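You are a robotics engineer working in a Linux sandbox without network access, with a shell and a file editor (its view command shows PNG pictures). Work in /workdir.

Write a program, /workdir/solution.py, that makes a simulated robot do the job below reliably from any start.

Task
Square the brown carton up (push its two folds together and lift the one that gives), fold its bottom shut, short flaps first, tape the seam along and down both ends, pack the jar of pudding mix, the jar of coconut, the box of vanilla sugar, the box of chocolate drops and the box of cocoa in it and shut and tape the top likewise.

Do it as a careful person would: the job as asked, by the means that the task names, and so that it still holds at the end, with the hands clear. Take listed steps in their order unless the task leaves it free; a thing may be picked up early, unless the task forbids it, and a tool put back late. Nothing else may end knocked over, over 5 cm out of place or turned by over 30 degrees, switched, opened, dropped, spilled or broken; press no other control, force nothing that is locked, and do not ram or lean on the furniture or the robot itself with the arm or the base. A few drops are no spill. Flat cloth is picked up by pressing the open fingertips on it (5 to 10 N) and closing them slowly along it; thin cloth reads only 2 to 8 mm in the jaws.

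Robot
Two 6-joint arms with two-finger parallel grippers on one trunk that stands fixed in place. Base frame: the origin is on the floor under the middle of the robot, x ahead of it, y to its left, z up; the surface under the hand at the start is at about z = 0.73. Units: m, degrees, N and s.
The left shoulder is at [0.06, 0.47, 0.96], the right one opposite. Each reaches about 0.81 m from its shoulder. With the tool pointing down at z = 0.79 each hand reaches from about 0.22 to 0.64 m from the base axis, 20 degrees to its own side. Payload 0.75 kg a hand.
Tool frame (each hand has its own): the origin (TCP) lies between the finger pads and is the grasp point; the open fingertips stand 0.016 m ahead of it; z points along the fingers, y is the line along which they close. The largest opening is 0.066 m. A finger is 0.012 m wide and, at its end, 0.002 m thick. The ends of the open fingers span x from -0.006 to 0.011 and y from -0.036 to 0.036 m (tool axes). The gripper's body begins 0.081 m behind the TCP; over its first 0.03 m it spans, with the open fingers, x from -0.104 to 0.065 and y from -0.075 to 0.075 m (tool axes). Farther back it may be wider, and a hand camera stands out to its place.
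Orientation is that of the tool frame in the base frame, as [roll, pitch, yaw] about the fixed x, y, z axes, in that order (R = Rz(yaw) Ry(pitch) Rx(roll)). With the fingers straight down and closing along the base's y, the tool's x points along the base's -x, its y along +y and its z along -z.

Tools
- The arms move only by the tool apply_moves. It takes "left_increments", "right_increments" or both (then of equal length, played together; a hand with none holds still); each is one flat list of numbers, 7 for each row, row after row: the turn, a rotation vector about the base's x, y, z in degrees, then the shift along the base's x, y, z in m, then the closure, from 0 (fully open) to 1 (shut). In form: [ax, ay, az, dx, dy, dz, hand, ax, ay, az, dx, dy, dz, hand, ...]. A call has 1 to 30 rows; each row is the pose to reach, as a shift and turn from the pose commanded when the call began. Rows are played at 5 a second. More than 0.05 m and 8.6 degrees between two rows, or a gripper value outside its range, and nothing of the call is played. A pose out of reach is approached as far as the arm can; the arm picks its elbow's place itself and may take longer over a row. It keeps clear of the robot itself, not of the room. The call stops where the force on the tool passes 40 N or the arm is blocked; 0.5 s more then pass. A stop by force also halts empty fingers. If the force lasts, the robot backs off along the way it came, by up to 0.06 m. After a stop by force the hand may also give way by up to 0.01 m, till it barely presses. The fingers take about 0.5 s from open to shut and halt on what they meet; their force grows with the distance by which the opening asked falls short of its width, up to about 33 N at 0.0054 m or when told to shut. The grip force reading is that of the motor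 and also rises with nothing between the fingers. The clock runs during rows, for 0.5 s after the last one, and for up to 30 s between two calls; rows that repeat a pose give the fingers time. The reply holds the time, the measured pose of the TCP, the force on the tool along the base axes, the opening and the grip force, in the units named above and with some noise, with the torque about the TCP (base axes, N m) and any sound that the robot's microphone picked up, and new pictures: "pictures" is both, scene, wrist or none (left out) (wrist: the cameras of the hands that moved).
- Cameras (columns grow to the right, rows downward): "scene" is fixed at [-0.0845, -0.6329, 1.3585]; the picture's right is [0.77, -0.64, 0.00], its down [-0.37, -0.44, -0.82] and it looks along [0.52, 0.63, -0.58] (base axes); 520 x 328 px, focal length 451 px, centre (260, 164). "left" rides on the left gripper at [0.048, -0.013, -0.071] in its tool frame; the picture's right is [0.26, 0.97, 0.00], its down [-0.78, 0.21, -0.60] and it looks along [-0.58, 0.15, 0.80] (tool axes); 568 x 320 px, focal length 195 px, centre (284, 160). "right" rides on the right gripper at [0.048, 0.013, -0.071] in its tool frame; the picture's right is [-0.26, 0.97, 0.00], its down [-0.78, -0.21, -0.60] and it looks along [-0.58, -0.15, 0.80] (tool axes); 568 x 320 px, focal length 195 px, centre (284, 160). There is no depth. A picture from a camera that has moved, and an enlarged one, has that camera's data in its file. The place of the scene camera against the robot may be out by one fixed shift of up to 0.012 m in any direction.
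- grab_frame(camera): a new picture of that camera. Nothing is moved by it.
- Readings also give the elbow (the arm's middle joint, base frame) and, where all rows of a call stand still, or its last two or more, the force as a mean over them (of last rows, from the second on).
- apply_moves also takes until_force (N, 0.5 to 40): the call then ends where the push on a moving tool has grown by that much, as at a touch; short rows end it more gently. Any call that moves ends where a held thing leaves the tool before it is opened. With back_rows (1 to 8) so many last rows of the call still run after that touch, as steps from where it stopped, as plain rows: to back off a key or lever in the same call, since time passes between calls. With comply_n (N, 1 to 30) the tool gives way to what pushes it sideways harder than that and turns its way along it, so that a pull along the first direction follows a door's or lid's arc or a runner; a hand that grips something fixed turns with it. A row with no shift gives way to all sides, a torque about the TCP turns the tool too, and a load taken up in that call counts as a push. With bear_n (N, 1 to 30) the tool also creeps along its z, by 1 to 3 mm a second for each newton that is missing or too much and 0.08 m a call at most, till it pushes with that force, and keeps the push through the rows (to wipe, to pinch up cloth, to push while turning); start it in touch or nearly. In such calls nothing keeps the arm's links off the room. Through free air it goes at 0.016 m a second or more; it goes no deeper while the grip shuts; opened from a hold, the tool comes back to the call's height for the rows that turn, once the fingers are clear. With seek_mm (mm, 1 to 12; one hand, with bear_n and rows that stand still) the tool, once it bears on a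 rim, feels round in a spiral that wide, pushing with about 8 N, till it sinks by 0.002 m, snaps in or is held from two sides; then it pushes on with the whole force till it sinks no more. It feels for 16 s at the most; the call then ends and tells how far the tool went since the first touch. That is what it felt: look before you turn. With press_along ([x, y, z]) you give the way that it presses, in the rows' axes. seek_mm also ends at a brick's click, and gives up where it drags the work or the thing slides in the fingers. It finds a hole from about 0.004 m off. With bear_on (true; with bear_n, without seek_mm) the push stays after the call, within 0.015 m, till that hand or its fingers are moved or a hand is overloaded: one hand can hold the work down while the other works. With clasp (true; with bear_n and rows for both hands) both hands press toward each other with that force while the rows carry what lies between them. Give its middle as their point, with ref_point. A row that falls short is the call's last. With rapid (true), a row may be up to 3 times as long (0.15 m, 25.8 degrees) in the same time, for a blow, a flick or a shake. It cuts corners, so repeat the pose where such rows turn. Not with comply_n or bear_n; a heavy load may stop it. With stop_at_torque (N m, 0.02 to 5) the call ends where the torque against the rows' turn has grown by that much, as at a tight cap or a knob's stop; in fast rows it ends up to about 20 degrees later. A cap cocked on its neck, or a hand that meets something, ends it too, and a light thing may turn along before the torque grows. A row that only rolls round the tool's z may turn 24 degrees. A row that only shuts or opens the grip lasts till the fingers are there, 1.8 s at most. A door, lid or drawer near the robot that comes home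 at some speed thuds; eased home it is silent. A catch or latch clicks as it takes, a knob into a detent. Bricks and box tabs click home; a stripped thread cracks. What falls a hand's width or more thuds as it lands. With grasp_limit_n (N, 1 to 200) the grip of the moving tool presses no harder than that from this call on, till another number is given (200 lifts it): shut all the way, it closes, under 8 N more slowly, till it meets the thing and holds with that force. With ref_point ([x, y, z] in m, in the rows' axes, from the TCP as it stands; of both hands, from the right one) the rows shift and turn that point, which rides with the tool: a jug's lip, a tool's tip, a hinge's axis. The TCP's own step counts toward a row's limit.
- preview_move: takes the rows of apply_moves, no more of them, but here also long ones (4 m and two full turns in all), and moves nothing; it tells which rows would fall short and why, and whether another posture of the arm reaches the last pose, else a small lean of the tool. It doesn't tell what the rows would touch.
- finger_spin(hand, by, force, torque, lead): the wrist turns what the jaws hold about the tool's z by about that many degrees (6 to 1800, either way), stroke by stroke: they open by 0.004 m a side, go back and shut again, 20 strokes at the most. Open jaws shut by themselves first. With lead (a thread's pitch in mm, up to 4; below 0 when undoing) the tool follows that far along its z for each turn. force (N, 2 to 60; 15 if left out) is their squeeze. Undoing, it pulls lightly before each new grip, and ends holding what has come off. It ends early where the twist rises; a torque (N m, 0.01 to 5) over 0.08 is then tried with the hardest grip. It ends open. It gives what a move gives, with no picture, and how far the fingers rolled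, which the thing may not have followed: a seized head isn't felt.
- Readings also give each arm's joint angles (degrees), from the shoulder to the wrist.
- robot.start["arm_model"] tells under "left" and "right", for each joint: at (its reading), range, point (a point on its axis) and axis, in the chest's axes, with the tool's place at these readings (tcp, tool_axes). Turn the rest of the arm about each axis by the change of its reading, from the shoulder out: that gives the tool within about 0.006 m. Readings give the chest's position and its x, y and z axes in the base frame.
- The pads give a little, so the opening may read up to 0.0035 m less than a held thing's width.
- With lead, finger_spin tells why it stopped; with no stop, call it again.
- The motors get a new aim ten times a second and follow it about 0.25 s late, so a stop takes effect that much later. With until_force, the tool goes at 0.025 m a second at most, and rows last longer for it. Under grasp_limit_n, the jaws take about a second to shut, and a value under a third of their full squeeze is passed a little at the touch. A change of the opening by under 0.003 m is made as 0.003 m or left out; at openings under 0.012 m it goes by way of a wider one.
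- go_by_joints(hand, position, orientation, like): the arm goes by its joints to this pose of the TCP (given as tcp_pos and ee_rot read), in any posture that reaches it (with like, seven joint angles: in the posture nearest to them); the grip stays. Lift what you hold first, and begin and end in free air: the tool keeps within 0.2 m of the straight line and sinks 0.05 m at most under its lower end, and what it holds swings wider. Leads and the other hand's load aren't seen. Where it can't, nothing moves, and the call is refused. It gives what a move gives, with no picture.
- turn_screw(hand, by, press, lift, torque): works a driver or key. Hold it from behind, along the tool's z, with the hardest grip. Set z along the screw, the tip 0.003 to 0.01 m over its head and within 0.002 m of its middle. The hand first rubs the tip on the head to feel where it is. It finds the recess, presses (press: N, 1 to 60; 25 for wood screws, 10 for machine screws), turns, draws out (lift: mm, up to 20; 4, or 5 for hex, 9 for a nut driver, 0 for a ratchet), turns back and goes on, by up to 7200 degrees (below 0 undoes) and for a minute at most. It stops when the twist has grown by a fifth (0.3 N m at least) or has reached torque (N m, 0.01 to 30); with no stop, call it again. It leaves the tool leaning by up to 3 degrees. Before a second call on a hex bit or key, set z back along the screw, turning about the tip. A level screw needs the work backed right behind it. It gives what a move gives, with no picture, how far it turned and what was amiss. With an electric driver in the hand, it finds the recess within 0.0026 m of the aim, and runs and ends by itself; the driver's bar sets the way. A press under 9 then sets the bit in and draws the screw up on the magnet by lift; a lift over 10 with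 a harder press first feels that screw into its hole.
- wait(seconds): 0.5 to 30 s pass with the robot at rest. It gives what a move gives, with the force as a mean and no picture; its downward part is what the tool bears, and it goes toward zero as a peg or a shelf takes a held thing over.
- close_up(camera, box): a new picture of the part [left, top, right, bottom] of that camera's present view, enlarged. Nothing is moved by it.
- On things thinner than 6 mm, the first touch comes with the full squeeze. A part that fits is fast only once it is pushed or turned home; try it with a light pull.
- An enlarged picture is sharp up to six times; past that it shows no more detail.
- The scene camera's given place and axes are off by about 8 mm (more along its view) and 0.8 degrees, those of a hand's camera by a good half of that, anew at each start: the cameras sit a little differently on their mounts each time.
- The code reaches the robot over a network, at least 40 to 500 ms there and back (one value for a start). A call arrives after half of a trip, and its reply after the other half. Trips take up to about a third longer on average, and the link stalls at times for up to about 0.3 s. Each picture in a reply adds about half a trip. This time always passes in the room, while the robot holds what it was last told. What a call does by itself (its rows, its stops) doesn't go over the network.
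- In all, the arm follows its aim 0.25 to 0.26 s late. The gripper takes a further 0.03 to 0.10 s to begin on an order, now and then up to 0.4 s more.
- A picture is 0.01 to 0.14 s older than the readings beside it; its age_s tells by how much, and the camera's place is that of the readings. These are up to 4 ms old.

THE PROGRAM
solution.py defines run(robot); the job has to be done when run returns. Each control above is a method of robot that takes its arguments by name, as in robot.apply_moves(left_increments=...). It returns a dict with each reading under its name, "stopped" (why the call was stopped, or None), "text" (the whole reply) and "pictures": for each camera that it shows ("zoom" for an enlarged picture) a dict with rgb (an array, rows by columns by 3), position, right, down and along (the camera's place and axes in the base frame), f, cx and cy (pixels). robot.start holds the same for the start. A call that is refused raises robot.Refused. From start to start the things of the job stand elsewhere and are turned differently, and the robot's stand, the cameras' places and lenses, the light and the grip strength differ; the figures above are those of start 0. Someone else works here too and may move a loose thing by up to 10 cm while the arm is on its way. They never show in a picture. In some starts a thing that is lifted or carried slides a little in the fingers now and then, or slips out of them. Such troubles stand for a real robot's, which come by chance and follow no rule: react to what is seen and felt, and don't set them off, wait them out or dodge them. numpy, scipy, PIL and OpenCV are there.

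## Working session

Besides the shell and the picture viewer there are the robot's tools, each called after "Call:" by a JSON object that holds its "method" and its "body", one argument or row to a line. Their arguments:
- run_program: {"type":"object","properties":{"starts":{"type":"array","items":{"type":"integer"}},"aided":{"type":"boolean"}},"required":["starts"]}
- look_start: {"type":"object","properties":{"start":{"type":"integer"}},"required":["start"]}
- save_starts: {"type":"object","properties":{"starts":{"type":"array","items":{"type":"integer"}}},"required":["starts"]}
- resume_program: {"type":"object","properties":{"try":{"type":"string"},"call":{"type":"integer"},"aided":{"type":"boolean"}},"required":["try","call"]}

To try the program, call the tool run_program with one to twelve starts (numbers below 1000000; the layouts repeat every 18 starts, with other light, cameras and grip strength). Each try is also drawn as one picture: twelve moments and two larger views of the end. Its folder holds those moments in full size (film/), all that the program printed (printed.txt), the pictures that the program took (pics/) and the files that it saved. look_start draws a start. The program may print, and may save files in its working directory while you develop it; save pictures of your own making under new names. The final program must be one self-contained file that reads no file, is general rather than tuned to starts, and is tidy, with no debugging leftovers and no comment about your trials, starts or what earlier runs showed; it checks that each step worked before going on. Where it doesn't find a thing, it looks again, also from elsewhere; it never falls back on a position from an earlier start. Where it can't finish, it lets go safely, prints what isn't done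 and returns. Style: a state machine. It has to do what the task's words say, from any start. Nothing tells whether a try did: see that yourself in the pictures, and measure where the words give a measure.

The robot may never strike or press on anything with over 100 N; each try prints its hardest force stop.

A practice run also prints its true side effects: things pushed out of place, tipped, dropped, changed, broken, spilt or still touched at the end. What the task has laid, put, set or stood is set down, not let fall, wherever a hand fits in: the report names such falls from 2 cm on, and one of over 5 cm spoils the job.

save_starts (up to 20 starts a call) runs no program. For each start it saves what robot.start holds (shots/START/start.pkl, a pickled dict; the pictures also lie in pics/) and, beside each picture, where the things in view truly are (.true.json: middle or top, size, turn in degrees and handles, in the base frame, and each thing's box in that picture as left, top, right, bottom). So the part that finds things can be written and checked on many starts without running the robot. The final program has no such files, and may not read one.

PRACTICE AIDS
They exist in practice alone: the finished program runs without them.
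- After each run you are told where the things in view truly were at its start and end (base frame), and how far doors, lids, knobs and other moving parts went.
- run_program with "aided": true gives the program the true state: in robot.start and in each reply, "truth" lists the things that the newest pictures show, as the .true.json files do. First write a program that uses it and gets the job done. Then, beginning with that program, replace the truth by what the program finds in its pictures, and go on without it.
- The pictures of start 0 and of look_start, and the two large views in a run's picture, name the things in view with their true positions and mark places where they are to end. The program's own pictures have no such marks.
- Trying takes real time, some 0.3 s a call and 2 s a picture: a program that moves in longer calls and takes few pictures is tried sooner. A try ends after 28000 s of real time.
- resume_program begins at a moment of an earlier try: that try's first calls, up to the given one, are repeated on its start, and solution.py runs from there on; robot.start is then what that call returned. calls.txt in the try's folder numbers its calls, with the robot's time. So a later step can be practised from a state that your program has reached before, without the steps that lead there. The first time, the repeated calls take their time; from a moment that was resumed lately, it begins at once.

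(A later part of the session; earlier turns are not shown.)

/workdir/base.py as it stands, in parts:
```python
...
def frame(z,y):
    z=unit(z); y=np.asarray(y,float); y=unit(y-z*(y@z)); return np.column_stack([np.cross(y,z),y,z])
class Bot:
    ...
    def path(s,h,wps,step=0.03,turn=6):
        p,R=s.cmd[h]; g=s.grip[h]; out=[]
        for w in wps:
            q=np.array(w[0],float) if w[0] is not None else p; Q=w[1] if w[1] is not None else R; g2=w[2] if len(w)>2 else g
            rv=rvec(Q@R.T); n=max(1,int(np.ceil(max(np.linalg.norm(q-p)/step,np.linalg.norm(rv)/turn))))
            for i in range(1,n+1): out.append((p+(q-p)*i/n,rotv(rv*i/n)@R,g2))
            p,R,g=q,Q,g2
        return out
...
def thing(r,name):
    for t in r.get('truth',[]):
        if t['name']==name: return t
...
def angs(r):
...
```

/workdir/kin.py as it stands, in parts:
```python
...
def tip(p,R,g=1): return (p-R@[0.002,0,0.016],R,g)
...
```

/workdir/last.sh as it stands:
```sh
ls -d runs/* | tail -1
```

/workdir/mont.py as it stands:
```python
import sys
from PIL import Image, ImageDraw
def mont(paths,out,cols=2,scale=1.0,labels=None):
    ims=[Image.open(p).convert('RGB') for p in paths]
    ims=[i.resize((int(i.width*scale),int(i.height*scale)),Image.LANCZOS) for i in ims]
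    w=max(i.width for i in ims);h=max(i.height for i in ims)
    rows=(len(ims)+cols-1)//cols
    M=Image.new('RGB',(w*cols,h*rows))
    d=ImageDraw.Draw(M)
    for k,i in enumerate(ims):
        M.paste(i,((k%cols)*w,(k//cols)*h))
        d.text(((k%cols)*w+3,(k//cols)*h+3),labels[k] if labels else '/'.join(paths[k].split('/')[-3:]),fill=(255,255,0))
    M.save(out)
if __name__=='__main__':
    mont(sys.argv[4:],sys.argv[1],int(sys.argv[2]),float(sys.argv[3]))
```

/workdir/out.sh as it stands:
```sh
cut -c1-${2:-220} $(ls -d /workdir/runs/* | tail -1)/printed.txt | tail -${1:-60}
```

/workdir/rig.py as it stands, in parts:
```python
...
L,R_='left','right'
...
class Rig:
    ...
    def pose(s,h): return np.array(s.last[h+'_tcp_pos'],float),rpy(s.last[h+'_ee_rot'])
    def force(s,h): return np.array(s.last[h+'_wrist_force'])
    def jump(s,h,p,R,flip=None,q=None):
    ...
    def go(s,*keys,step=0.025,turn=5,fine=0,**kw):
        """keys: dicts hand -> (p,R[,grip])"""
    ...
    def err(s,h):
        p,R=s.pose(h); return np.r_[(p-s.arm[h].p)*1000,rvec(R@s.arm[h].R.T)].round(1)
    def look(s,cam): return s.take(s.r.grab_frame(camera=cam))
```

Call:
{"method": "run_program", "body": {
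  "starts": [2]
}}

```text
start 2: the program ran to its end; ended at 7 s after 49 calls; force stops 0; side effects: none; picture: runs/036_start2/film.png
truly, at the start (base frame, m): jar of pudding mix middle [0.364, 0.154, 0.763], turned 10.0 degrees; brown carton inside top [0.43, -0.065, 0.808], turned -90.0 degrees; jar of coconut middle [0.508, 0.354, 0.763], turned 98.0 degrees; box of vanilla sugar middle [0.673, 0.207, 0.748], turned -110.0 degrees; box of chocolate drops middle [0.559, 0.189, 0.749], turned 48.0 degrees; box of cocoa middle [0.37, 0.32, 0.761], turned -13.0 degrees; brown carton front bottom flap middle [0.386, -0.065, 0.732], turned to 0.0 degrees (shut 90.0, open 0.0); brown carton left bottom flap middle [0.39, -0.03, 0.738], turned to 0.0 degrees (shut 90.0, open 0.0); brown carton back bottom flap middle [0.386, -0.215, 0.741], turned to 0.0 degrees (shut 90.0, open 0.0); brown carton left wall middle [0.475, -0.03, 0.738], turned to 2.0 degrees (shut 90.0, open 0.0); brown carton back wall middle [0.475, -0.215, 0.741], turned to 178.0 degrees (shut 90.0, open 0.0); brown carton left top flap middle [0.56, -0.03, 0.738], turned to 0.0 degrees (shut 90.0, open 0.0); brown carton front top flap middle [0.564, -0.065, 0.732], turned to 0.0 degrees (shut 90.0, open 0.0); brown carton back top flap middle [0.564, -0.215, 0.741], turned to 0.0 degrees (shut 90.0, open 0.0)
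truly, at the end (base frame, m): jar of pudding mix middle [0.364, 0.154, 0.763], turned 10.0 degrees; brown carton inside top [0.43, -0.065, 0.808], turned -90.0 degrees; jar of coconut middle [0.508, 0.354, 0.763], turned 98.0 degrees; box of vanilla sugar middle [0.673, 0.207, 0.748], turned -110.0 degrees; box of chocolate drops middle [0.559, 0.189, 0.749], turned 48.0 degrees; box of cocoa middle [0.37, 0.32, 0.761], turned -13.0 degrees; brown carton front bottom flap middle [0.386, -0.065, 0.732], turned to 0.0 degrees (shut 90.0, open 0.0); brown carton left bottom flap middle [0.39, -0.03, 0.738], turned to 0.0 degrees (shut 90.0, open 0.0); brown carton back bottom flap middle [0.386, -0.215, 0.741], turned to 0.0 degrees (shut 90.0, open 0.0); brown carton left wall middle [0.475, -0.03, 0.738], turned to 2.0 degrees (shut 90.0, open 0.0); brown carton back wall middle [0.475, -0.215, 0.741], turned to 178.0 degrees (shut 90.0, open 0.0); brown carton left top flap middle [0.56, -0.03, 0.738], turned to 0.0 degrees (shut 90.0, open 0.0); brown carton front top flap middle [0.564, -0.065, 0.732], turned to 0.0 degrees (shut 90.0, open 0.0); brown carton back top flap middle [0.564, -0.215, 0.741], turned to 0.0 degrees (shut 90.0, open 0.0)
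truly, parts that move: brown carton front bottom flap turns from 90 (shut) to 0 (open) degrees: 0 at the start, 0 to 0 on the way, 0 at the end; brown carton left bottom flap turns from 90 (shut) to 0 (open) degrees: 0 at the start, 0 to 0 on the way, 0 at the end; brown carton back bottom flap turns from 90 (shut) to 0 (open) degrees: 0 at the start, 0 to 0 on the way, 0 at the end; brown carton left wall turns from 90 (shut) to 0 (open) degrees: 2 at the start, 2 to 2 on the way, 2 at the end; brown carton back wall turns from 90 (shut) to 0 (open) degrees: 178 at the start, 178 to 178 on the way, 178 at the end; brown carton left top flap turns from 90 (shut) to 0 (open) degrees: 0 at the start, 0 to 0 on the way, 0 at the end; brown carton front top flap turns from 90 (shut) to 0 (open) degrees: 0 at the start, 0 to 0 on the way, 0 at the end; brown carton back top flap turns from 90 (shut) to 0 (open) degrees: 0 at the start, 0 to 0 on the way, 0 at the end
0 (np.float64(0.33), "the arm would meet the robot's body") [ 0.171 -0.2    0.881]
-0.2 42 0 -90 (np.float64(0.34), "the arm would meet the robot's body") [ 0.178 -0.2    0.878]
-0.2 42 30 0 (np.float64(0.33), "the arm would meet the robot's body") [ 0.19  -0.278  0.879]
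-0.2 42 30 90 (np.float64(0.46), "the arm can't take that pose from this p") [ 0.322 -0.279  0.881]
-0.2 42 30 -90 (np.float64(0.46), 'joint 6 at its end (1 is at the shoulder') [ 0.32  -0.281  1.073]
-0.2 42 60 0 (np.float64(0.46), 'joint 6 at its end (1 is at the shoulder') [ 0.378 -0.338  0.879]
-0.2 42 60 90 (np.float64(0.31), 'joint 6 at its end (1 is at the shoulder') [ 0.231 -0.338  0.881]
-0.2 42 60 -90 (np.float64(0.28), "the arm would meet the robot's body") [ 0.199 -0.34   0.878]
-0.2 20 0 0 (np.float64(0.3), "the arm would meet the robot's body") [ 0.097 -0.198  0.884]
-0.2 20 0 90 (np.float64(0.3), "the arm would meet the robot's body") [ 0.098 -0.2    0.886]
-0.2 20 0 -90 (np.float64(0.34), "the arm would meet the robot's body") [ 0.137 -0.2    0.882]
-0.2 20 30 0 (np.float64(0.3), "the arm would meet the robot's body") [ 0.123 -0.3    0.884]
-0.2 20 30 90 (np.float64(0.46), 'joint 6 at its end (1 is at the shoulder') [ 0.285 -0.301  0.886]
-0.2 20 30 -90 (np.float64(0.46), 'joint 4 at its end (1 is at the shoulder') [ 0.284 -0.302  1.002]
-0.2 20 60 0 (np.float64(0.46), 'joint 4 at its end (1 is at the shoulder') [ 0.357 -0.375  1.004]
-0.2 20 60 90 (np.float64(0.36), 'joint 6 at its end (1 is at the shoulder') [ 0.259 -0.375  0.886]
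-0.2 20 60 -90 (np.float64(0.29), "the arm would meet the robot's body") [ 0.188 -0.376  0.882]
-0.2 0 0 0 (np.float64(0.41), "the arm would meet the robot's body") [ 0.194 -0.198  0.81 ]
-0.2 0 0 90 (np.float64(0.41), "the arm would meet the robot's body") [ 0.194 -0.2    0.812]
-0.2 0 0 -90 (np.float64(0.41), "the arm would meet the robot's body") [ 0.194 -0.2    0.808]
-0.2 0 30 0 (np.float64(0.39), "the arm would meet the robot's body") [ 0.202 -0.306  0.81 ]
-0.2 0 30 90 (np.float64(0.46), 'joint 6 at its end (1 is at the shoulder') [ 0.273 -0.308  0.932]
-0.2 0 30 -90 (np.float64(0.46), 'joint 4 at its end (1 is at the shoulder') [ 0.273 -0.308  0.928]
-0.2 0 60 0 (np.float64(0.46), 'joint 4 at its end (1 is at the shoulder') [ 0.35  -0.386  0.93 ]
-0.2 0 60 90 (np.float64(0.46), "the arm can't take that pose from this p") [ 0.352 -0.387  0.932]
-0.2 0 60 -90 (np.float64(0.31), "the arm would meet the robot's body") [ 0.202 -0.387  0.808]
```

```bash
cd /workdir; sh out.sh 80 600
```

```text
right hand would fall short: row 24, 25, 26, 27, 28, 29, 30 (row 24: the arm would meet the robot's body; short by 0.01 m and 0.0 degrees; no clear posture reaches the last pose from here)
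-0.2 90 0 0 (np.float64(0.24), "the arm would meet the robot's body") [ 0.24  -0.198  0.951]
-0.2 90 0 90 (np.float64(0.23), "the arm would meet the robot's body") [ 0.232 -0.2    0.951]
-0.2 90 0 -90 (np.float64(0.2), "the arm would meet the robot's body") [ 0.198 -0.2    0.951]
-0.2 60 0 0 (np.float64(0.29), "the arm would meet the robot's body") [ 0.182 -0.198  0.922]
-0.2 60 0 90 (np.float64(0.27), "the arm would meet the robot's body") [ 0.164 -0.2    0.923]
-0.2 60 0 -90 (np.float64(0.34), "the arm would meet the robot's body") [ 0.23  -0.2    0.921]
-0.2 60 30 0 (np.float64(0.28), "the arm would meet the robot's body") [ 0.186 -0.252  0.922]
-0.2 60 30 90 (np.float64(0.27), "the arm would meet the robot's body") [ 0.178 -0.253  0.923]
-0.2 60 30 -90 (np.float64(0.46), 'joint 6 at its end (1 is at the shoulder') [ 0.365 -0.255  1.116]
-0.2 60 60 0 (np.float64(0.42), 'joint 6 at its end (1 is at the shoulder') [ 0.364 -0.292  0.922]
-0.2 60 60 90 (np.float64(0.27), "the arm would meet the robot's body") [ 0.217 -0.292  0.923]
-0.2 60 60 -90 (np.float64(0.27), "the arm would meet the robot's body") [ 0.215 -0.295  0.921]
-0.2 50 0 0 (np.float64(0.3), "the arm would meet the robot's body") [ 0.161 -0.198  0.9  ]
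-0.2 50 0 90 (np.float64(0.29), "the arm would meet the robot's body") [ 0.153 -0.2    0.902]
-0.2 50 0 -90 (np.float64(0.34), "the arm would meet the robot's body") [ 0.2   -0.2    0.899]
-0.2 50 30 0 (np.float64(0.46), "the arm can't take that pose from this p") [ 0.339 -0.268  0.9  ]
-0.2 50 30 90 (np.float64(0.46), "the arm can't take that pose from this p") [ 0.341 -0.269  0.902]
-0.2 50 30 -90 (np.float64(0.46), 'joint 6 at its end (1 is at the shoulder') [ 0.339 -0.27   1.094]
-0.2 50 60 0 (np.float64(0.46), 'joint 6 at its end (1 is at the shoulder') [ 0.389 -0.319  0.9  ]
-0.2 50 60 90 (np.float64(0.28), "the arm would meet the robot's body") [ 0.211 -0.319  0.902]
-0.2 50 60 -90 (np.float64(0.28), "the arm would meet the robot's body") [ 0.21  -0.321  0.899]
-0.2 42 0 0 (np.float64(0.32), "the arm would meet the robot's body") [ 0.16  -0.198  0.879]
-0.2 42 0 90 (np.float64(0.33), "the arm would meet the robot's body") [ 0.171 -0.2    0.881]
-0.2 42 0 -90 (np.float64(0.34), "the arm would meet the robot's body") [ 0.178 -0.2    0.878]
-0.2 42 30 0 (np.float64(0.33), "the arm would meet the robot's body") [ 0.19  -0.278  0.879]
-0.2 42 30 90 (np.float64(0.46), "the arm can't take that pose from this p") [ 0.322 -0.279  0.881]
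-0.2 42 30 -90 (np.float64(0.46), 'joint 6 at its end (1 is at the shoulder') [ 0.32  -0.281  1.073]
-0.2 42 60 0 (np.float64(0.46), 'joint 6 at its end (1 is at the shoulder') [ 0.378 -0.338  0.879]
-0.2 42 60 90 (np.float64(0.31), 'joint 6 at its end (1 is at the shoulder') [ 0.231 -0.338  0.881]
-0.2 42 60 -90 (np.float64(0.28), "the arm would meet the robot's body") [ 0.199 -0.34   0.878]
-0.2 20 0 0 (np.float64(0.3), "the arm would meet the robot's body") [ 0.097 -0.198  0.884]
-0.2 20 0 90 (np.float64(0.3), "the arm would meet the robot's body") [ 0.098 -0.2    0.886]
-0.2 20 0 -90 (np.float64(0.34), "the arm would meet the robot's body") [ 0.137 -0.2    0.882]
-0.2 20 30 0 (np.float64(0.3), "the arm would meet the robot's body") [ 0.123 -0.3    0.884]
-0.2 20 30 90 (np.float64(0.46), 'joint 6 at its end (1 is at the shoulder') [ 0.285 -0.301  0.886]
-0.2 20 30 -90 (np.float64(0.46), 'joint 4 at its end (1 is at the shoulder') [ 0.284 -0.302  1.002]
-0.2 20 60 0 (np.float64(0.46), 'joint 4 at its end (1 is at the shoulder') [ 0.357 -0.375  1.004]
-0.2 20 60 90 (np.float64(0.36), 'joint 6 at its end (1 is at the shoulder') [ 0.259 -0.375  0.886]
-0.2 20 60 -90 (np.float64(0.29), "the arm would meet the robot's body") [ 0.188 -0.376  0.882]
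-0.2 0 0 0 (np.float64(0.41), "the arm would meet the robot's body") [ 0.194 -0.198  0.81 ]
-0.2 0 0 90 (np.float64(0.41), "the arm would meet the robot's body") [ 0.194 -0.2    0.812]
-0.2 0 0 -90 (np.float64(0.41), "the arm would meet the robot's body") [ 0.194 -0.2    0.808]
-0.2 0 30 0 (np.float64(0.39), "the arm would meet the robot's body") [ 0.202 -0.306  0.81 ]
-0.2 0 30 90 (np.float64(0.46), 'joint 6 at its end (1 is at the shoulder') [ 0.273 -0.308  0.932]
-0.2 0 30 -90 (np.float64(0.46), 'joint 4 at its end (1 is at the shoulder') [ 0.273 -0.308  0.928]
-0.2 0 60 0 (np.float64(0.46), 'joint 4 at its end (1 is at the shoulder') [ 0.35  -0.386  0.93 ]
-0.2 0 60 90 (np.float64(0.46), "the arm can't take that pose from this p") [ 0.352 -0.387  0.932]
-0.2 0 60 -90 (np.float64(0.31), "the arm would meet the robot's body") [ 0.202 -0.387  0.808]
```

```bash
cd /workdir
cat > solution.py <<'EOF'
import sys; sys.path.insert(0,'/workdir')
from rig import *
def edge(p,R): return (p-R@[0.002,-0.002,0.016],R,1)
def run(robot):
    b=Rig(robot); r=robot.start
    def fr(r):
        t=thing(r,'brown carton inside'); G=Rz(t['yaw']+90); return np.array([*t['top'][:2],0.73])+0.045*G[:,0],*G.T
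    C,u,v,z=fr(r)
    P=lambda a,c,h: C+a*u+c*v+h*z
    def rep(tag,cam='scene'):
        r=b.look(cam); w=thing(r,'brown carton left wall') or {}
        print(tag,angs(r),'lw',w.get('centre'),'FL',b.force(L),'FR',b.force(R_),b.err(L)[:3],b.err(R_)[:3],'zL',round(b.pose(L)[0][2]-zl,4))
    RL=frame(u*sn(27)-v*sn(15)-z*0.85,u); RR=frame(v*cs(52)-z*sn(52),v)
    b.jump(L,*tip(P(-0.14,-0.02,0.08),RL)[:2]); b.jump(R_,*tip(P(-0.112,-0.275,0.08),RR)[:2])
    b.go({L:tip(P(-0.14,-0.02,0.015),RL)},{L:tip(P(-0.14,-0.02,-0.003),RL),'step':0.005})
    zl=b.pose(L)[0][2]; dz=zl-tip(P(0,0,0),RL)[0][2]; print('dz',dz)
    b.go({L:tip(P(-0.135,-0.02,dz+0.0065),RL)},step=0.004,fine=1); rep('over')
    b.go({L:tip(P(-0.116,-0.02,dz+0.0065),RL)},step=0.004); rep('push')
    b.go({L:tip(P(-0.116,-0.02,dz-0.009),RL)},step=0.004); rep('pin')
    C,u,v,z=fr(b.last)
    b.go({R_:tip(P(-0.112,-0.275,0.015),RR)},{R_:tip(P(-0.112,-0.275,0.0),RR),'step':0.005},{R_:tip(P(-0.112,-0.25,0.001),RR),'step':0.005}); rep('under')
    for th in (10,20,30,40):
        b.go({R_:tip(P(-0.110,-0.11-0.15*cs(th)+0.018,0.15*sn(th)-0.008),RR)},step=0.006); rep(th)
    b.look('left'); b.look('right')
    for th in (20,5):
        b.go({R_:tip(P(-0.110,-0.11-0.15*cs(th)+0.008,0.15*sn(th)-0.008),RR)},step=0.006); rep(th)
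    b.go({R_:tip(P(-0.110,-0.28,0.005),RR),L:tip(P(-0.14,-0.02,0.02),RL)},step=0.006); rep('free')
EOF
```

```text
(no output)
```

Call:
{"method": "run_program", "body": {
  "starts": [2],
  "aided": true
}}

```text
start 2: the program ran to its end; ended at 29 s after 28 calls; force stops 0; side effects: none; picture: runs/037_start2/film.png
truly, at the start (base frame, m): jar of pudding mix middle [0.364, 0.154, 0.763], turned 10.0 degrees; brown carton inside top [0.43, -0.065, 0.808], turned -90.0 degrees; jar of coconut middle [0.508, 0.354, 0.763], turned 98.0 degrees; box of vanilla sugar middle [0.673, 0.207, 0.748], turned -110.0 degrees; box of chocolate drops middle [0.559, 0.189, 0.749], turned 48.0 degrees; box of cocoa middle [0.37, 0.32, 0.761], turned -13.0 degrees; brown carton front bottom flap middle [0.386, -0.065, 0.732], turned to 0.0 degrees (shut 90.0, open 0.0); brown carton left bottom flap middle [0.39, -0.03, 0.738], turned to 0.0 degrees (shut 90.0, open 0.0); brown carton back bottom flap middle [0.386, -0.215, 0.741], turned to 0.0 degrees (shut 90.0, open 0.0); brown carton left wall middle [0.475, -0.03, 0.738], turned to 2.0 degrees (shut 90.0, open 0.0); brown carton back wall middle [0.475, -0.215, 0.741], turned to 178.0 degrees (shut 90.0, open 0.0); brown carton left top flap middle [0.56, -0.03, 0.738], turned to 0.0 degrees (shut 90.0, open 0.0); brown carton front top flap middle [0.564, -0.065, 0.732], turned to 0.0 degrees (shut 90.0, open 0.0); brown carton back top flap middle [0.564, -0.215, 0.741], turned to 0.0 degrees (shut 90.0, open 0.0)
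truly, at the end (base frame, m): brown carton middle [0.49, -0.057, 0.732], turned -94.0 degrees; jar of pudding mix middle [0.364, 0.154, 0.763], turned 10.0 degrees; brown carton inside top [0.445, -0.054, 0.809], turned -94.0 degrees; jar of coconut middle [0.508, 0.354, 0.763], turned 98.0 degrees; box of vanilla sugar middle [0.673, 0.207, 0.748], turned -110.0 degrees; box of chocolate drops middle [0.559, 0.189, 0.749], turned 48.0 degrees; box of cocoa middle [0.37, 0.32, 0.761], turned -13.0 degrees; brown carton front bottom flap middle [0.401, -0.051, 0.732], turned to -0.4 degrees (shut 90.0, open 0.0); brown carton left bottom flap middle [0.407, -0.015, 0.746], turned to -1.2 degrees (shut 90.0, open 0.0); brown carton right bottom flap middle [0.393, -0.235, 0.741], turned to 0.8 degrees (shut 90.0, open 0.0); brown carton back bottom flap middle [0.391, -0.199, 0.754], turned to -1.2 degrees (shut 90.0, open 0.0); brown carton left wall middle [0.492, -0.021, 0.744], turned to 6.6 degrees (shut 90.0, open 0.0); brown carton right wall middle [0.477, -0.241, 0.741], turned to 6.6 degrees (shut 90.0, open 0.0); brown carton back wall middle [0.48, -0.205, 0.753], turned to 173.4 degrees (shut 90.0, open 0.0); red tape gun middle [0.504, -0.481, 0.759], turned 10.0 degrees; brown carton right top flap middle [0.562, -0.246, 0.74], turned to -0.0 degrees (shut 90.0, open 0.0)
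truly, parts that move: brown carton front bottom flap turns from 90 (shut) to 0 (open) degrees: 0 at the start, -2.2 to 0 on the way, -0.4 at the end; brown carton left bottom flap turns from 90 (shut) to 0 (open) degrees: 0 at the start, -2.1 to 1.5 on the way, -1.2 at the end; brown carton back bottom flap turns from 90 (shut) to 0 (open) degrees: 0 at the start, -3 to 0 on the way, -1.2 at the end; brown carton left wall turns from 90 (shut) to 0 (open) degrees: 2 at the start, 2 to 25.3 on the way, 6.6 at the end; brown carton back wall turns from 90 (shut) to 0 (open) degrees: 178 at the start, 154.7 to 178 on the way, 173.4 at the end; brown carton left top flap turns from 90 (shut) to 0 (open) degrees: 0 at the start, 0 to 0 on the way, 0 at the end; brown carton front top flap turns from 90 (shut) to 0 (open) degrees: 0 at the start, 0 to 0.1 on the way, 0.1 at the end; brown carton back top flap turns from 90 (shut) to 0 (open) degrees: 0 at the start, 0 to 0 on the way, 0 at the end
dz 0.004887367002901155
over w=2.0 lw [0.475, -0.03, 0.738] FL [  6.1 -17.9  -6.7] FR [ 9.9 -0.3 -6.3] [ 0.9  1.8 -3.7] [-4.7  0.2 -9.5] zL 0.0028
push w=2.0 lw [0.491, -0.032, 0.738] FL [-6.8 16.6  4.8] FR [ 8.6 -0.1 -7.1] [-0.  -0.3  1.7] [-4.8  0.2 -9.4] zL 0.0082
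pin lB=0.4 w=2.0 lw [0.495, -0.035, 0.738] FL [-5.3 12.  10.2] FR [ 7.4 -0.3 -5.7] [ 3.2 -3.9 12.1] [-4.9  0.1 -9.3] zL 0.0031
under lB=0.4 w=2.0 lw [0.496, -0.034, 0.738] FL [-4.7  9.8 10.9] FR [-2.1 -6.6  2.4] [ 4.1 -4.  12.1] [ 4.6 -4.8  0.9] zL 0.0031
10 lB=0.5 w=6.9 lw [0.499, -0.028, 0.745] FL [-3.5 11.7  9.8] FR [ -1.   -9.7 -11.1] [ 8.  -2.4 12.3] [ 3.8 -8.6 -2.9] zL 0.0033
20 bB=-2.0 fB=-0.5 lB=1.5 w=16.3 lw [0.5, -0.022, 0.757] FL [-3.6  9.8  9.7] FR [ 10.8  -5.7 -12.3] [ 8.2 -2.3 12.2] [ 2.8 -6.6 -2.2] zL 0.0032
30 bB=-2.3 lB=1.3 w=25.3 lw [0.5, -0.017, 0.768] FL [-4.7 10.8 10.5] FR [  2.5  -7.  -13.6] [ 8.  -2.4 12.1] [ 1.3 -7.9 -4. ] zL 0.0031
40 bB=-2.9 fB=-2.2 lB=1.3 w=23.8 lw [0.501, -0.015, 0.771] FL [-7.6 21.4 17.5] FR [  3.5 -21.1 -20.3] [10.5 -2.5 17. ] [  5.3 -21.3 -11.1] zL 0.008
20 bB=-1.2 fB=-1.2 lB=-2.1 rB=0.8 w=15.0 lw [0.501, -0.022, 0.755] FL [-3.4 11.2  9.1] FR [3.6 0.9 5.4] [ 9.1 -2.2 12.1] [ 1.1 -1.9  0.9] zL 0.0031
5 bB=-1.2 fB=-1.2 lB=-2.1 rB=0.8 w=14.4 lw [0.501, -0.022, 0.755] FL [-2.3  9.8  9. ] FR [-8.9 -1.4  7.9] [ 9.  -2.5 12. ] [ 2.6 -0.8  0.7] zL 0.003
free bB=-1.2 fB=-0.4 lB=-1.2 rB=0.8 w=6.6 lw [0.492, -0.021, 0.744] FL [  6.7 -15.5  -9. ] FR [ 3.9  1.6 -2.3] [-3.4  2.7 -5.4] [-0.6  0.1 -0.1] zL 0.0097
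```

```bash
cd /workdir; d=$(sh last.sh); ls $d/pics | grep png | tr '\n' ' '; python3 mont.py view/a.png 3 1.1 $d/pics/*0[4-9]_scene.png $d/pics/*_left.png $d/pics/*_right.png 2>&1 | tail -1
```

```text
000_left.png 000_right.png 000_scene.png 007_scene.png 009_scene.png 011_scene.png 013_scene.png 015_scene.png 017_scene.png 019_scene.png 021_scene.png 022_left.png 023_right.png 025_scene.png 027_scene.png 029_scene.png 
```

View /workdir/view/a.png

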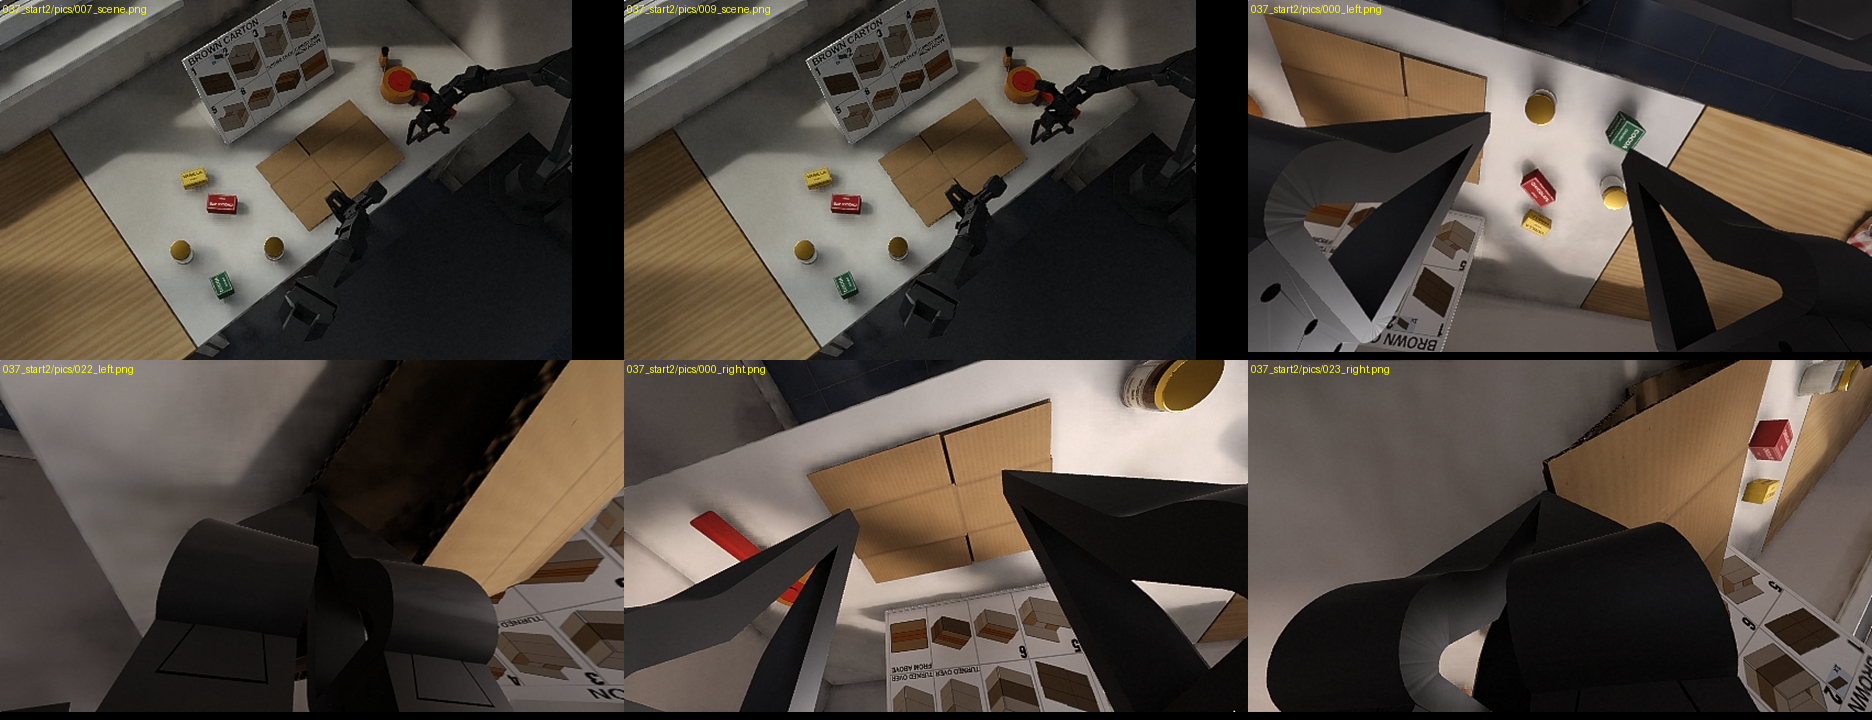

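```bash
cd /workdir
cat > solution.py <<'EOF'
import sys; sys.path.insert(0,'/workdir')
from rig import *
def low(p,R,op):  # the tip of the finger on the -y side at p
    return (p-R@[0.002,-op/2,0.016],R,1-op/0.066)
def run(robot):
    b=Rig(robot); r=robot.start
    def fr(r):
        t=thing(r,'brown carton inside'); G=Rz(t['yaw']+90); return np.array([*t['top'][:2],0.73])+0.045*G[:,0],*G.T
    C,u,v,z=fr(r)
    P=lambda a,c,h: C+a*u+c*v+h*z
    def rep(tag,cam='scene'):
        r=b.look(cam); w=thing(r,'brown carton inside') or {}
        print(tag,angs(r),w.get('top'),w.get('yaw'),'FL',b.force(L),'FR',b.force(R_),b.err(L)[:3],b.err(R_)[:3])
    b.go({L:(b.arm[L].p+z*0.1,None),R_:(b.arm[R_].p+z*0.08,None)})
    hl=lambda el: frame(-v*cs(el)-z*sn(el),-v)
    RL=hl(42); RR=frame(v*cs(50)-z*sn(50),v); op=0.045
    b.jump(L,*tip(P(0,0.125,0.08),RL)[:2]); b.jump(R_,*low(P(-0.02,-0.28,0.08),RR,op)[:2])
    def right(th):
        s=np.interp(th,[7,60,110],[0.012,0.036,0.036]); d=-v*cs(th)+z*sn(th); n=-v*sn(th)-z*cs(th)
        return low(P(-0.01,-0.11,0.0035)+d*(0.15-s)+n*0.0035+v*0.006,RR,op)
    def left(th):
        h=np.interp(th,[60,90],[-0.003,0.03]); 
        return tip(P(0,0.112-max(h,0)*cs(th),h),hl(np.interp(th,[60,90],[42,22])))
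    b.go({L:tip(P(0,0.125,0.0),RL),R_:low(P(-0.01,-0.275,0.006),RR,op)},step=0.015)
    b.go({L:left(7),R_:right(7)},step=0.006); rep('set')
    for a,e in ((7,30),(30,60),(60,30),(30,90),(90,108),(108,80)):
        b.go(*[{L:left(t),R_:right(t)} for t in np.linspace(a,e,int(abs(e-a)/3)+1)[1:]]); rep(e)
    b.go({L:tip(P(0,0.15,0.06),hl(22)),R_:(b.arm[R_].p-v*0.04+z*0.04,None)}); rep('free')
    b.r.wait(seconds=10); rep('later')
EOF
```

```text
(no output)
```

Call:
{"method": "resume_program", "body": {
  "try": "runs/037_start2",
  "call": 28,
  "aided": true
}}

```text
start 2: the program ran to its end; ended at 68 s after 22 calls; force stops 0; side effects: none; picture: runs/038_start2/film.png
truly, at the start (base frame, m): jar of pudding mix middle [0.364, 0.154, 0.763], turned 10.0 degrees; brown carton inside top [0.43, -0.065, 0.808], turned -90.0 degrees; jar of coconut middle [0.508, 0.354, 0.763], turned 98.0 degrees; box of vanilla sugar middle [0.673, 0.207, 0.748], turned -110.0 degrees; box of chocolate drops middle [0.559, 0.189, 0.749], turned 48.0 degrees; box of cocoa middle [0.37, 0.32, 0.761], turned -13.0 degrees; brown carton front bottom flap middle [0.386, -0.065, 0.732], turned to 0.0 degrees (shut 90.0, open 0.0); brown carton left bottom flap middle [0.39, -0.03, 0.738], turned to 0.0 degrees (shut 90.0, open 0.0); brown carton back bottom flap middle [0.386, -0.215, 0.741], turned to 0.0 degrees (shut 90.0, open 0.0); brown carton left wall middle [0.475, -0.03, 0.738], turned to 2.0 degrees (shut 90.0, open 0.0); brown carton back wall middle [0.475, -0.215, 0.741], turned to 178.0 degrees (shut 90.0, open 0.0); brown carton left top flap middle [0.56, -0.03, 0.738], turned to 0.0 degrees (shut 90.0, open 0.0); brown carton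 front top flap middle [0.564, -0.065, 0.732], turned to 0.0 degrees (shut 90.0, open 0.0); brown carton back top flap middle [0.564, -0.215, 0.741], turned to 0.0 degrees (shut 90.0, open 0.0)
truly, at the end (base frame, m): jar of pudding mix middle [0.364, 0.154, 0.763], turned 10.0 degrees; brown carton inside top [0.465, 0.023, 0.809], turned -97.0 degrees; jar of coconut middle [0.508, 0.354, 0.763], turned 98.0 degrees; box of vanilla sugar middle [0.673, 0.207, 0.748], turned -110.0 degrees; box of chocolate drops middle [0.584, 0.171, 0.749], turned 51.0 degrees; box of cocoa middle [0.37, 0.32, 0.761], turned -13.0 degrees; brown carton left wall middle [0.514, 0.053, 0.74], turned to 3.5 degrees (shut 90.0, open 0.0); brown carton left bottom flap middle [0.429, 0.063, 0.741], turned to -1.0 degrees (shut 90.0, open 0.0); brown carton left top flap middle [0.598, 0.043, 0.74], turned to 0.0 degrees (shut 90.0, open 0.0); brown carton front bottom flap middle [0.421, 0.029, 0.732], turned to -0.1 degrees (shut 90.0, open 0.0); brown carton front top flap middle [0.597, 0.007, 0.732], turned to 0.4 degrees (shut 90.0, open 0.0); brown carton back wall middle [0.491, -0.131, 0.745], turned to 176.5 degrees (shut 90.0, open 0.0); brown carton right bottom flap middle [0.403, -0.156, 0.737], turned to 0.6 degrees (shut 90.0, open 0.0); brown carton back bottom flap middle [0.403, -0.12, 0.745], turned to -0.8 degrees (shut 90.0, open 0.0); brown carton back top flap middle [0.579, -0.141, 0.745], turned to 0.1 degrees (shut 90.0, open 0.0); red tape gun middle [0.504, -0.481, 0.759], turned 10.0 degrees
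truly, parts that move: brown carton front bottom flap turns from 90 (shut) to 0 (open) degrees: 0 at the start, -2.2 to 0 on the way, -0.1 at the end; brown carton left bottom flap turns from 90 (shut) to 0 (open) degrees: 0 at the start, -2.1 to 1.5 on the way, -1 at the end; brown carton back bottom flap turns from 90 (shut) to 0 (open) degrees: 0 at the start, -3 to 0 on the way, -0.8 at the end; brown carton left wall turns from 90 (shut) to 0 (open) degrees: 2 at the start, 2 to 25.3 on the way, 3.5 at the end; brown carton back wall turns from 90 (shut) to 0 (open) degrees: 178 at the start, 154.7 to 178 on the way, 176.5 at the end; brown carton left top flap turns from 90 (shut) to 0 (open) degrees: 0 at the start, 0 to 0 on the way, 0 at the end; brown carton front top flap turns from 90 (shut) to 0 (open) degrees: 0 at the start, 0 to 0.6 on the way, 0.4 at the end; brown carton back top flap turns from 90 (shut) to 0 (open) degrees: 0 at the start, 0 to 0.1 on the way, 0.1 at the end
FAR left [ 0.0124 -0.0068  0.0299]
FAR left [0.0184 0.0007 0.0323]
set bB=-1.2 fT=0.6 lB=-1.2 w=7.7 [0.456, -0.042, 0.809] -96.0 FL [-12.7  14.5  27.8] FR [-1.7 -0.8 -7.7] [18.4  0.7 32.3] [-0.9 -0.8 -3.6]
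FAR left [ 0.0187 -0.0002  0.0322]
30 bB=-1.2 fT=0.6 lB=-1.2 w=8.8 [0.46, -0.012, 0.821] -96.0 FL [-9.9 12.1 26.6] FR [-1.7 -0.2 -8.9] [18.7 -0.2 32.2] [-1.9 -1.2 -2.7]
FAR left [ 0.0187 -0.001   0.0321]
60 bB=-0.8 fT=0.4 lB=-1.0 w=3.5 [0.465, 0.023, 0.809] -97.0 FL [-8.8 10.8 25.8] FR [-0.9 -0.9 -7.4] [18.7 -1.  32.1] [-1.1 -2.1 -5.6]
FAR left [ 0.0185 -0.0016  0.0321]
30 bB=-0.8 fT=0.4 lB=-1.0 w=3.5 [0.465, 0.023, 0.809] -97.0 FL [-6.9  9.6 25.5] FR [3.1 0.1 4.4] [18.5 -1.6 32.1] [ 0.4 -1.   0.3]
FAR left [ 0.0151 -0.0018  0.0379]
90 bB=-0.8 fT=0.4 lB=-1.0 w=3.5 [0.465, 0.023, 0.809] -97.0 FL [-2.8  5.2 28.2] FR [-12.4  -6.7   2.5] [15.1 -1.8 37.9] [-0.3 -1.  -0.1]
FAR left [ 0.0086 -0.0085  0.0368]
108 bB=-0.8 fT=0.4 lB=-1.0 w=3.5 [0.465, 0.023, 0.809] -97.0 FL [ 6.7 -6.9 15.2] FR [-13.6  -8.1   1.8] [ 8.6 -8.5 36.8] [ 0.1 -1.1 -0.3]
FAR left [ 0.0169 -0.0018  0.0358]
80 bB=-0.8 fT=0.4 lB=-1.0 w=3.5 [0.465, 0.023, 0.809] -97.0 FL [-6.3  7.8 17.4] FR [14.3  6.3 -6.3] [16.9 -1.8 35.8] [-0.8 -1.  -5.1]
free bB=-0.8 fT=0.4 lB=-1.0 w=3.5 [0.465, 0.023, 0.809] -97.0 FL [12.7 -6.9 -9.1] FR [14.   6.3 -4.3] [-2.7 -1.2 -7. ] [ 2.1 -2.  -4.2]
later bB=-0.8 fT=0.4 lB=-1.0 w=3.5 [0.465, 0.023, 0.809] -97.0 FL [12.7 -6.9 -9.1] FR [14.   6.3 -4.3] [-2.7 -1.2 -7. ] [ 2.1 -2.  -4.2]
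```

```bash
cd /workdir; cat > st.py <<'EOF'
from rig import *
z=Z; TABLE=0.73
def low(p,R,op):  # the tip of the finger on the -y side at p
    return (p-R@[0.002,-op/2,0.016],R,1-op/0.066)
def fr(b):
    t=thing(b.look('scene'),'brown carton inside'); G=Rz(t['yaw']+90); return np.array([*t['top'][:2],TABLE])+0.045*G[:,0],G
def rep(b,tag,cam='scene'):
    r=b.look(cam); w=thing(r,'brown carton') or thing(r,'brown carton inside') or {}
    print(tag,angs(r),'|',w.get('centre',w.get('top')),w.get('yaw'),w.get('tilt'),'FL',b.force(L),'FR',b.force(R_),b.err(L)[:3],b.err(R_)[:3])
def up(b,h,d): return {h:(b.arm[h].p+z*d,None)}
def drag(b,C1,yaw):
    C,G=fr(b); G1=Rz(yaw); o=np.array([0,-0.11,0.])
    b.jump(R_,C+G@o+z*0.12,G@DOWN)
    b.go({R_:(C+G@o+z*0.04,G@DOWN,0)},{R_:(C+G@o+z*0.015,None),'step':0.008},{R_:(C1+G1@o+z*0.015,G1@DOWN),'step':0.012},{R_:(C1+G1@o+z*0.12,None)})
def pry(b):
    C,G=fr(b); u,v,_=G.T; P=lambda a,c,h: C+G@[a,c,h]; V=0.02
    RL=frame(u*sn(30)-v*sn(15)-z*0.83,u); RR=frame(v*cs(52)-z*sn(52),v)
    b.jump(L,*tip(P(-0.14,V,0.1),RL)[:2]); b.jump(R_,*tip(P(-0.112,-0.275,0.08),RR)[:2])
    b.go({L:tip(P(-0.14,V,0.015),RL)},{L:tip(P(-0.14,V,-0.003),RL),'step':0.005})
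    zl=b.pose(L)[0][2]; dz=zl-tip(P(0,0,0),RL)[0][2]; print('dz',dz)
    b.go({L:tip(P(-0.137,V,dz+0.009),RL)},{L:tip(P(-0.133,V,dz+0.0055),RL)},step=0.004); print('over',b.pose(L)[0][2]-zl)
    b.go({L:tip(P(-0.121,V,dz+0.0055),RL)},step=0.004); print('push',b.pose(L)[0][2]-zl)
    b.go({L:tip(P(-0.123,V,dz-0.011),RL)},step=0.004); print('pin',b.pose(L)[0][2]-zl)
    C,G=fr(b); u,v,_=G.T
    b.go({R_:tip(P(-0.112,-0.275,0.015),RR)},{R_:tip(P(-0.112,-0.275,0.0),RR),'step':0.005},{R_:tip(P(-0.112,-0.25,0.001),RR),'step':0.005}); rep(b,'under')
    arc=lambda th,bias=0.018: {R_:tip(P(-0.110,-0.11-0.15*cs(th)+bias,0.15*sn(th)-0.008),RR)}
    b.go(arc(10),arc(20),arc(30),step=0.006); rep(b,30)
    b.go(arc(40),step=0.006); rep(b,40)
    b.go(arc(50),step=0.006); rep(b,50)
    b.go(arc(40,0.01),arc(30,0.0),arc(25,-0.02),{R_:tip(P(-0.11,-0.28,0.12),RR)},step=0.01); rep(b,'back')
    b.go({L:tip(P(-0.14,V,0.012),RL)},{L:tip(P(-0.16,V,0.06),RL)},{L:tip(P(-0.16,V+0.05,0.16),RL)},step=0.012); rep(b,'free')
def square(b,legs):
    C,G=fr(b); u,v,_=G.T; P=lambda a,c,h: C+G@[a,c,h]
    hl=lambda el: frame(-v*cs(el)-z*sn(el),-v)
    RL=hl(45); RR=frame(v*cs(50)-z*sn(50),v); op=0.045
    b.jump(L,*tip(P(0,0.13,0.12),RL)[:2]); b.jump(R_,*low(P(-0.01,-0.28,0.12),RR,op)[:2])
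    def right(th):
        s=np.interp(th,[7,60,110],[0.012,0.036,0.036]); d=-v*cs(th)+z*sn(th); n=-v*sn(th)-z*cs(th)
        return low(P(-0.01,-0.11,0.0035)+d*(0.15-s)+n*0.0035+v*0.006,RR,op)
    def left(th):
        h=np.interp(th,[60,90],[-0.003,0.03]); 
        return tip(P(0,0.112-max(h,0)*cs(th),h),hl(np.interp(th,[60,90],[45,22])))
    a=legs[0]
    b.go({L:tip(P(0,0.125,0.0),RL),R_:low(P(-0.01,-0.275,0.15*sn(a)-0.01),RR,op)},step=0.015)
    b.go({L:left(a),R_:right(a)},step=0.006); rep(b,'set')
    for a,e in zip(legs,legs[1:]):
        b.go(*[{L:left(t),R_:right(t)} for t in np.linspace(a,e,int(abs(e-a)/3)+1)[1:]]); rep(b,e)
    b.go({L:tip(P(0,0.15,0.06),hl(22)),R_:(b.arm[R_].p-v*0.04+z*0.04,None)}); rep(b,'free')
EOF
cat > solution.py <<'EOF'
import sys; sys.path.insert(0,'/workdir')
from st import *
def run(robot):
    b=Rig(robot)
    drag(b,np.array([0.45,-0.165,TABLE]),0); rep(b,'dragged')
    pry(b)
    square(b,[15,35,60,30,90,110,75])
    b.r.wait(seconds=10); rep(b,'later')
EOF
```

```text
(no output)
```

Call:
{"method": "run_program", "body": {
  "starts": [15],
  "aided": true
}}

```text
start 15: the program ran to its end; ended at 92 s after 46 calls; force stops 2, the hardest at 40 N; side effects: carton right is still touched; picture: runs/039_start15/film.png
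truly, at the start (base frame, m): jar of pudding mix middle [0.342, 0.039, 0.763], turned -177.0 degrees; brown carton inside top [0.366, -0.17, 0.808], turned -85.0 degrees; jar of coconut middle [0.458, 0.146, 0.763], turned 45.0 degrees; box of vanilla sugar middle [0.339, 0.197, 0.748], turned 158.0 degrees; box of chocolate drops middle [0.631, 0.171, 0.749], turned 46.0 degrees; box of cocoa middle [0.504, 0.269, 0.761], turned -164.0 degrees; brown carton left wall middle [0.407, -0.131, 0.738], turned to 2.0 degrees (shut 90.0, open 0.0); brown carton left bottom flap middle [0.322, -0.139, 0.738], turned to 0.0 degrees (shut 90.0, open 0.0); brown carton front bottom flap middle [0.322, -0.174, 0.732], turned to 0.0 degrees (shut 90.0, open 0.0); brown carton left top flap middle [0.491, -0.123, 0.738], turned to 0.0 degrees (shut 90.0, open 0.0); brown carton front top flap middle [0.499, -0.158, 0.732], turned to 0.0 degrees (shut 90.0, open 0.0); brown carton back wall middle [0.423, -0.315, 0.741], turned to 178.0 degrees (shut 90.0, open 0.0); brown carton back bottom flap middle [0.335, -0.323, 0.741], turned to 0.0 degrees (shut 90.0, open 0.0); brown carton back top flap middle [0.512, -0.307, 0.741], turned to 0.0 degrees (shut 90.0, open 0.0); carton leaflet middle [0.797, -0.151, 0.863], turned -103.0 degrees
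truly, at the end (base frame, m): jar of pudding mix middle [0.332, 0.016, 0.763], turned 174.0 degrees; brown carton inside top [0.431, -0.113, 0.842], turned -87.0 degrees; jar of coconut middle [0.458, 0.146, 0.763], turned 45.0 degrees; box of vanilla sugar middle [0.339, 0.197, 0.748], turned 158.0 degrees; box of chocolate drops middle [0.631, 0.171, 0.749], turned 46.0 degrees; box of cocoa middle [0.504, 0.269, 0.761], turned -164.0 degrees; brown carton right wall middle [0.484, -0.293, 0.863], turned to 26.4 degrees (shut 90.0, open 0.0); brown carton left wall middle [0.474, -0.084, 0.789], turned to 26.4 degrees (shut 90.0, open 0.0); brown carton back wall middle [0.481, -0.239, 0.883], turned to 153.6 degrees (shut 90.0, open 0.0); brown carton right bottom flap middle [0.399, -0.296, 0.864], turned to 1.0 degrees (shut 90.0, open 0.0); brown carton right top flap middle [0.569, -0.289, 0.863], turned to 0.0 degrees (shut 90.0, open 0.0); brown carton left bottom flap middle [0.389, -0.087, 0.79], turned to -0.5 degrees (shut 90.0, open 0.0); brown carton left top flap middle [0.559, -0.08, 0.789], turned to 0.1 degrees (shut 90.0, open 0.0); brown carton back bottom flap middle [0.392, -0.243, 0.883], turned to -1.0 degrees (shut 90.0, open 0.0); brown carton back top flap middle [0.57, -0.235, 0.883], turned to 0.0 degrees (shut 90.0, open 0.0); brown carton front bottom flap middle [0.388, -0.142, 0.77], turned to 0.0 degrees (shut 90.0, open 0.0)
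truly, parts that move: brown carton left wall turns from 90 (shut) to 0 (open) degrees: 2 at the start, 2 to 52 on the way, 26.4 at the end; brown carton left bottom flap turns from 90 (shut) to 0 (open) degrees: 0 at the start, -0.6 to 0 on the way, -0.5 at the end; brown carton front bottom flap turns from 90 (shut) to 0 (open) degrees: 0 at the start, -0.1 to 3.7 on the way, 0 at the end; brown carton left top flap turns from 90 (shut) to 0 (open) degrees: 0 at the start, 0 to 0.1 on the way, 0.1 at the end; brown carton front top flap turns from 90 (shut) to 0 (open) degrees: 0 at the start, 0 to 1.2 on the way, 1.2 at the end; brown carton back wall turns from 90 (shut) to 0 (open) degrees: 178 at the start, 128 to 178 on the way, 153.6 at the end; brown carton back bottom flap turns from 90 (shut) to 0 (open) degrees: 0 at the start, -1.9 to 0 on the way, -1 at the end; brown carton back top flap turns from 90 (shut) to 0 (open) degrees: 0 at the start, 0 to 0 on the way, 0 at the end
.3]
40 bB=-1.8 fB=3.1 lB=-0.6 w=39.9 | [0.408, -0.164, 0.809] -89.0 None FL [ 2.5 -7.5 12. ] FR [  6.  -14.   -1.7] [ 7.1 -4.4 13.6] [ 0.7 -8.   2.9]
50 bB=-1.2 fB=3.7 lB=-0.6 w=52.0 | [0.407, -0.164, 0.809] -89.0 None FL [ 2.3 -5.2 12.3] FR [-1.3 -4.1 -7.9] [ 7.1 -4.4 13.6] [-1.7 -3.1  0.8]
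back bB=-1.3 lB=-0.6 w=17.4 | [0.412, -0.164, 0.809] -89.0 None FL [ 1.8 -2.6 12.7] FR [-0.2  2.6 -9.5] [ 7.  -4.6 13.7] [-1.6 -0.8  0.3]
MARGIN ('left', array([ 74.9099,  68.0283,  42.3916, -32.7717,  49.9188,   6.6679]), array([ 0.311 , -0.1433,  0.7467]))
free bB=-1.3 lB=-0.6 w=16.7 | [0.408, -0.162, 0.809] -89.0 None FL [  5.5 -23.1  -3.4] FR [ 1.8  0.2 -7.5] [  0.3   2.1 -10. ] [-0.5 -1.4  1.4]
set bB=-1.3 lB=-0.6 w=17.2 | [0.408, -0.159, 0.809] -89.0 None FL [-13.9  16.3  11.8] FR [11.4 -3.6 -8.9] [ 2.5 -0.5  1.9] [-1.5 -1.5 -4.5]
35 bB=-1.2 lB=-0.6 w=30.7 | [0.407, -0.156, 0.814] -90.0 None FL [-11.7  14.4  11.2] FR [ 7.2 -2.3 -9. ] [ 2.6 -0.9  2. ] [-3.4 -2.4 -3.6]
60 bB=-1.2 lB=-0.6 w=48.9 | [0.413, -0.152, 0.813] -89.0 None FL [-7.3 14.  10.6] FR [ -1.2 -11.7  -3.4] [8.1 3.9 0.9] [  4.4 -10.4  -0.3]
STOP stopped in row 5 (right hand): the held thing left the tool; the commanded pose is now the measured one
30 bB=-1.2 lB=-0.6 w=35.3 | [0.409, -0.152, 0.817] -89.0 None FL [-2.2  0.5 -0.1] FR [-1.2 -0.4 -0.3] [0. 0. 0.] [0. 0. 0.]
FAR left [0.0274 0.024  0.0008]
FAR right [ 0.024  -0.0355  0.0216]
90 bB=-1.1 lB=-0.6 w=40.9 | [0.436, -0.118, 0.853] -91.0 None FL [-0.4 22.1  9.2] FR [ -8.4 -33.3  14.6] [27.4 24.   0.8] [ 24.  -35.5  21.6]
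STOP stopped in row 2 (right hand): the force on the tool passed its limit at 40 N (the readings are from after the stop); the commanded pose is now the me
110 bB=-1.1 lB=-0.6 w=33.9 | [0.441, -0.112, 0.858] -91.0 None FL [-4.7  6.7  4.9] FR [ 2.9 -5.3  0.5] [0. 0. 0.] [0. 0. 0.]
STOP stopped in row 5 (right hand): the force on the tool passed its limit at 40 N (the readings are from after the stop); the commanded pose is now the me
75 bB=-1.1 lB=-0.6 rB=1.1 w=34.8 | [0.446, -0.11, 0.858] -90.0 None FL [-8.9 10.1  7.6] FR [ 8.5 -3.4  0.7] [0. 0. 0.] [0. 0. 0.]
STOP stopped in row 3 (right hand): the held thing left the tool; the commanded pose is now the measured one
free bB=-1.0 fT=1.2 lB=-0.6 w=26.4 | [0.431, -0.113, 0.842] -87.0 None FL [-2.6  0.8  1.8] FR [-2.3 -0.4 -0.7] [0. 0. 0.] [0. 0. 0.]
later bB=-1.0 fT=1.2 lB=-0.5 w=26.4 | [0.431, -0.113, 0.842] -87.0 None FL [-2.6  0.8  1.8] FR [-2.3 -0.4 -0.7] [0. 0. 0.] [0. 0. 0.]
```

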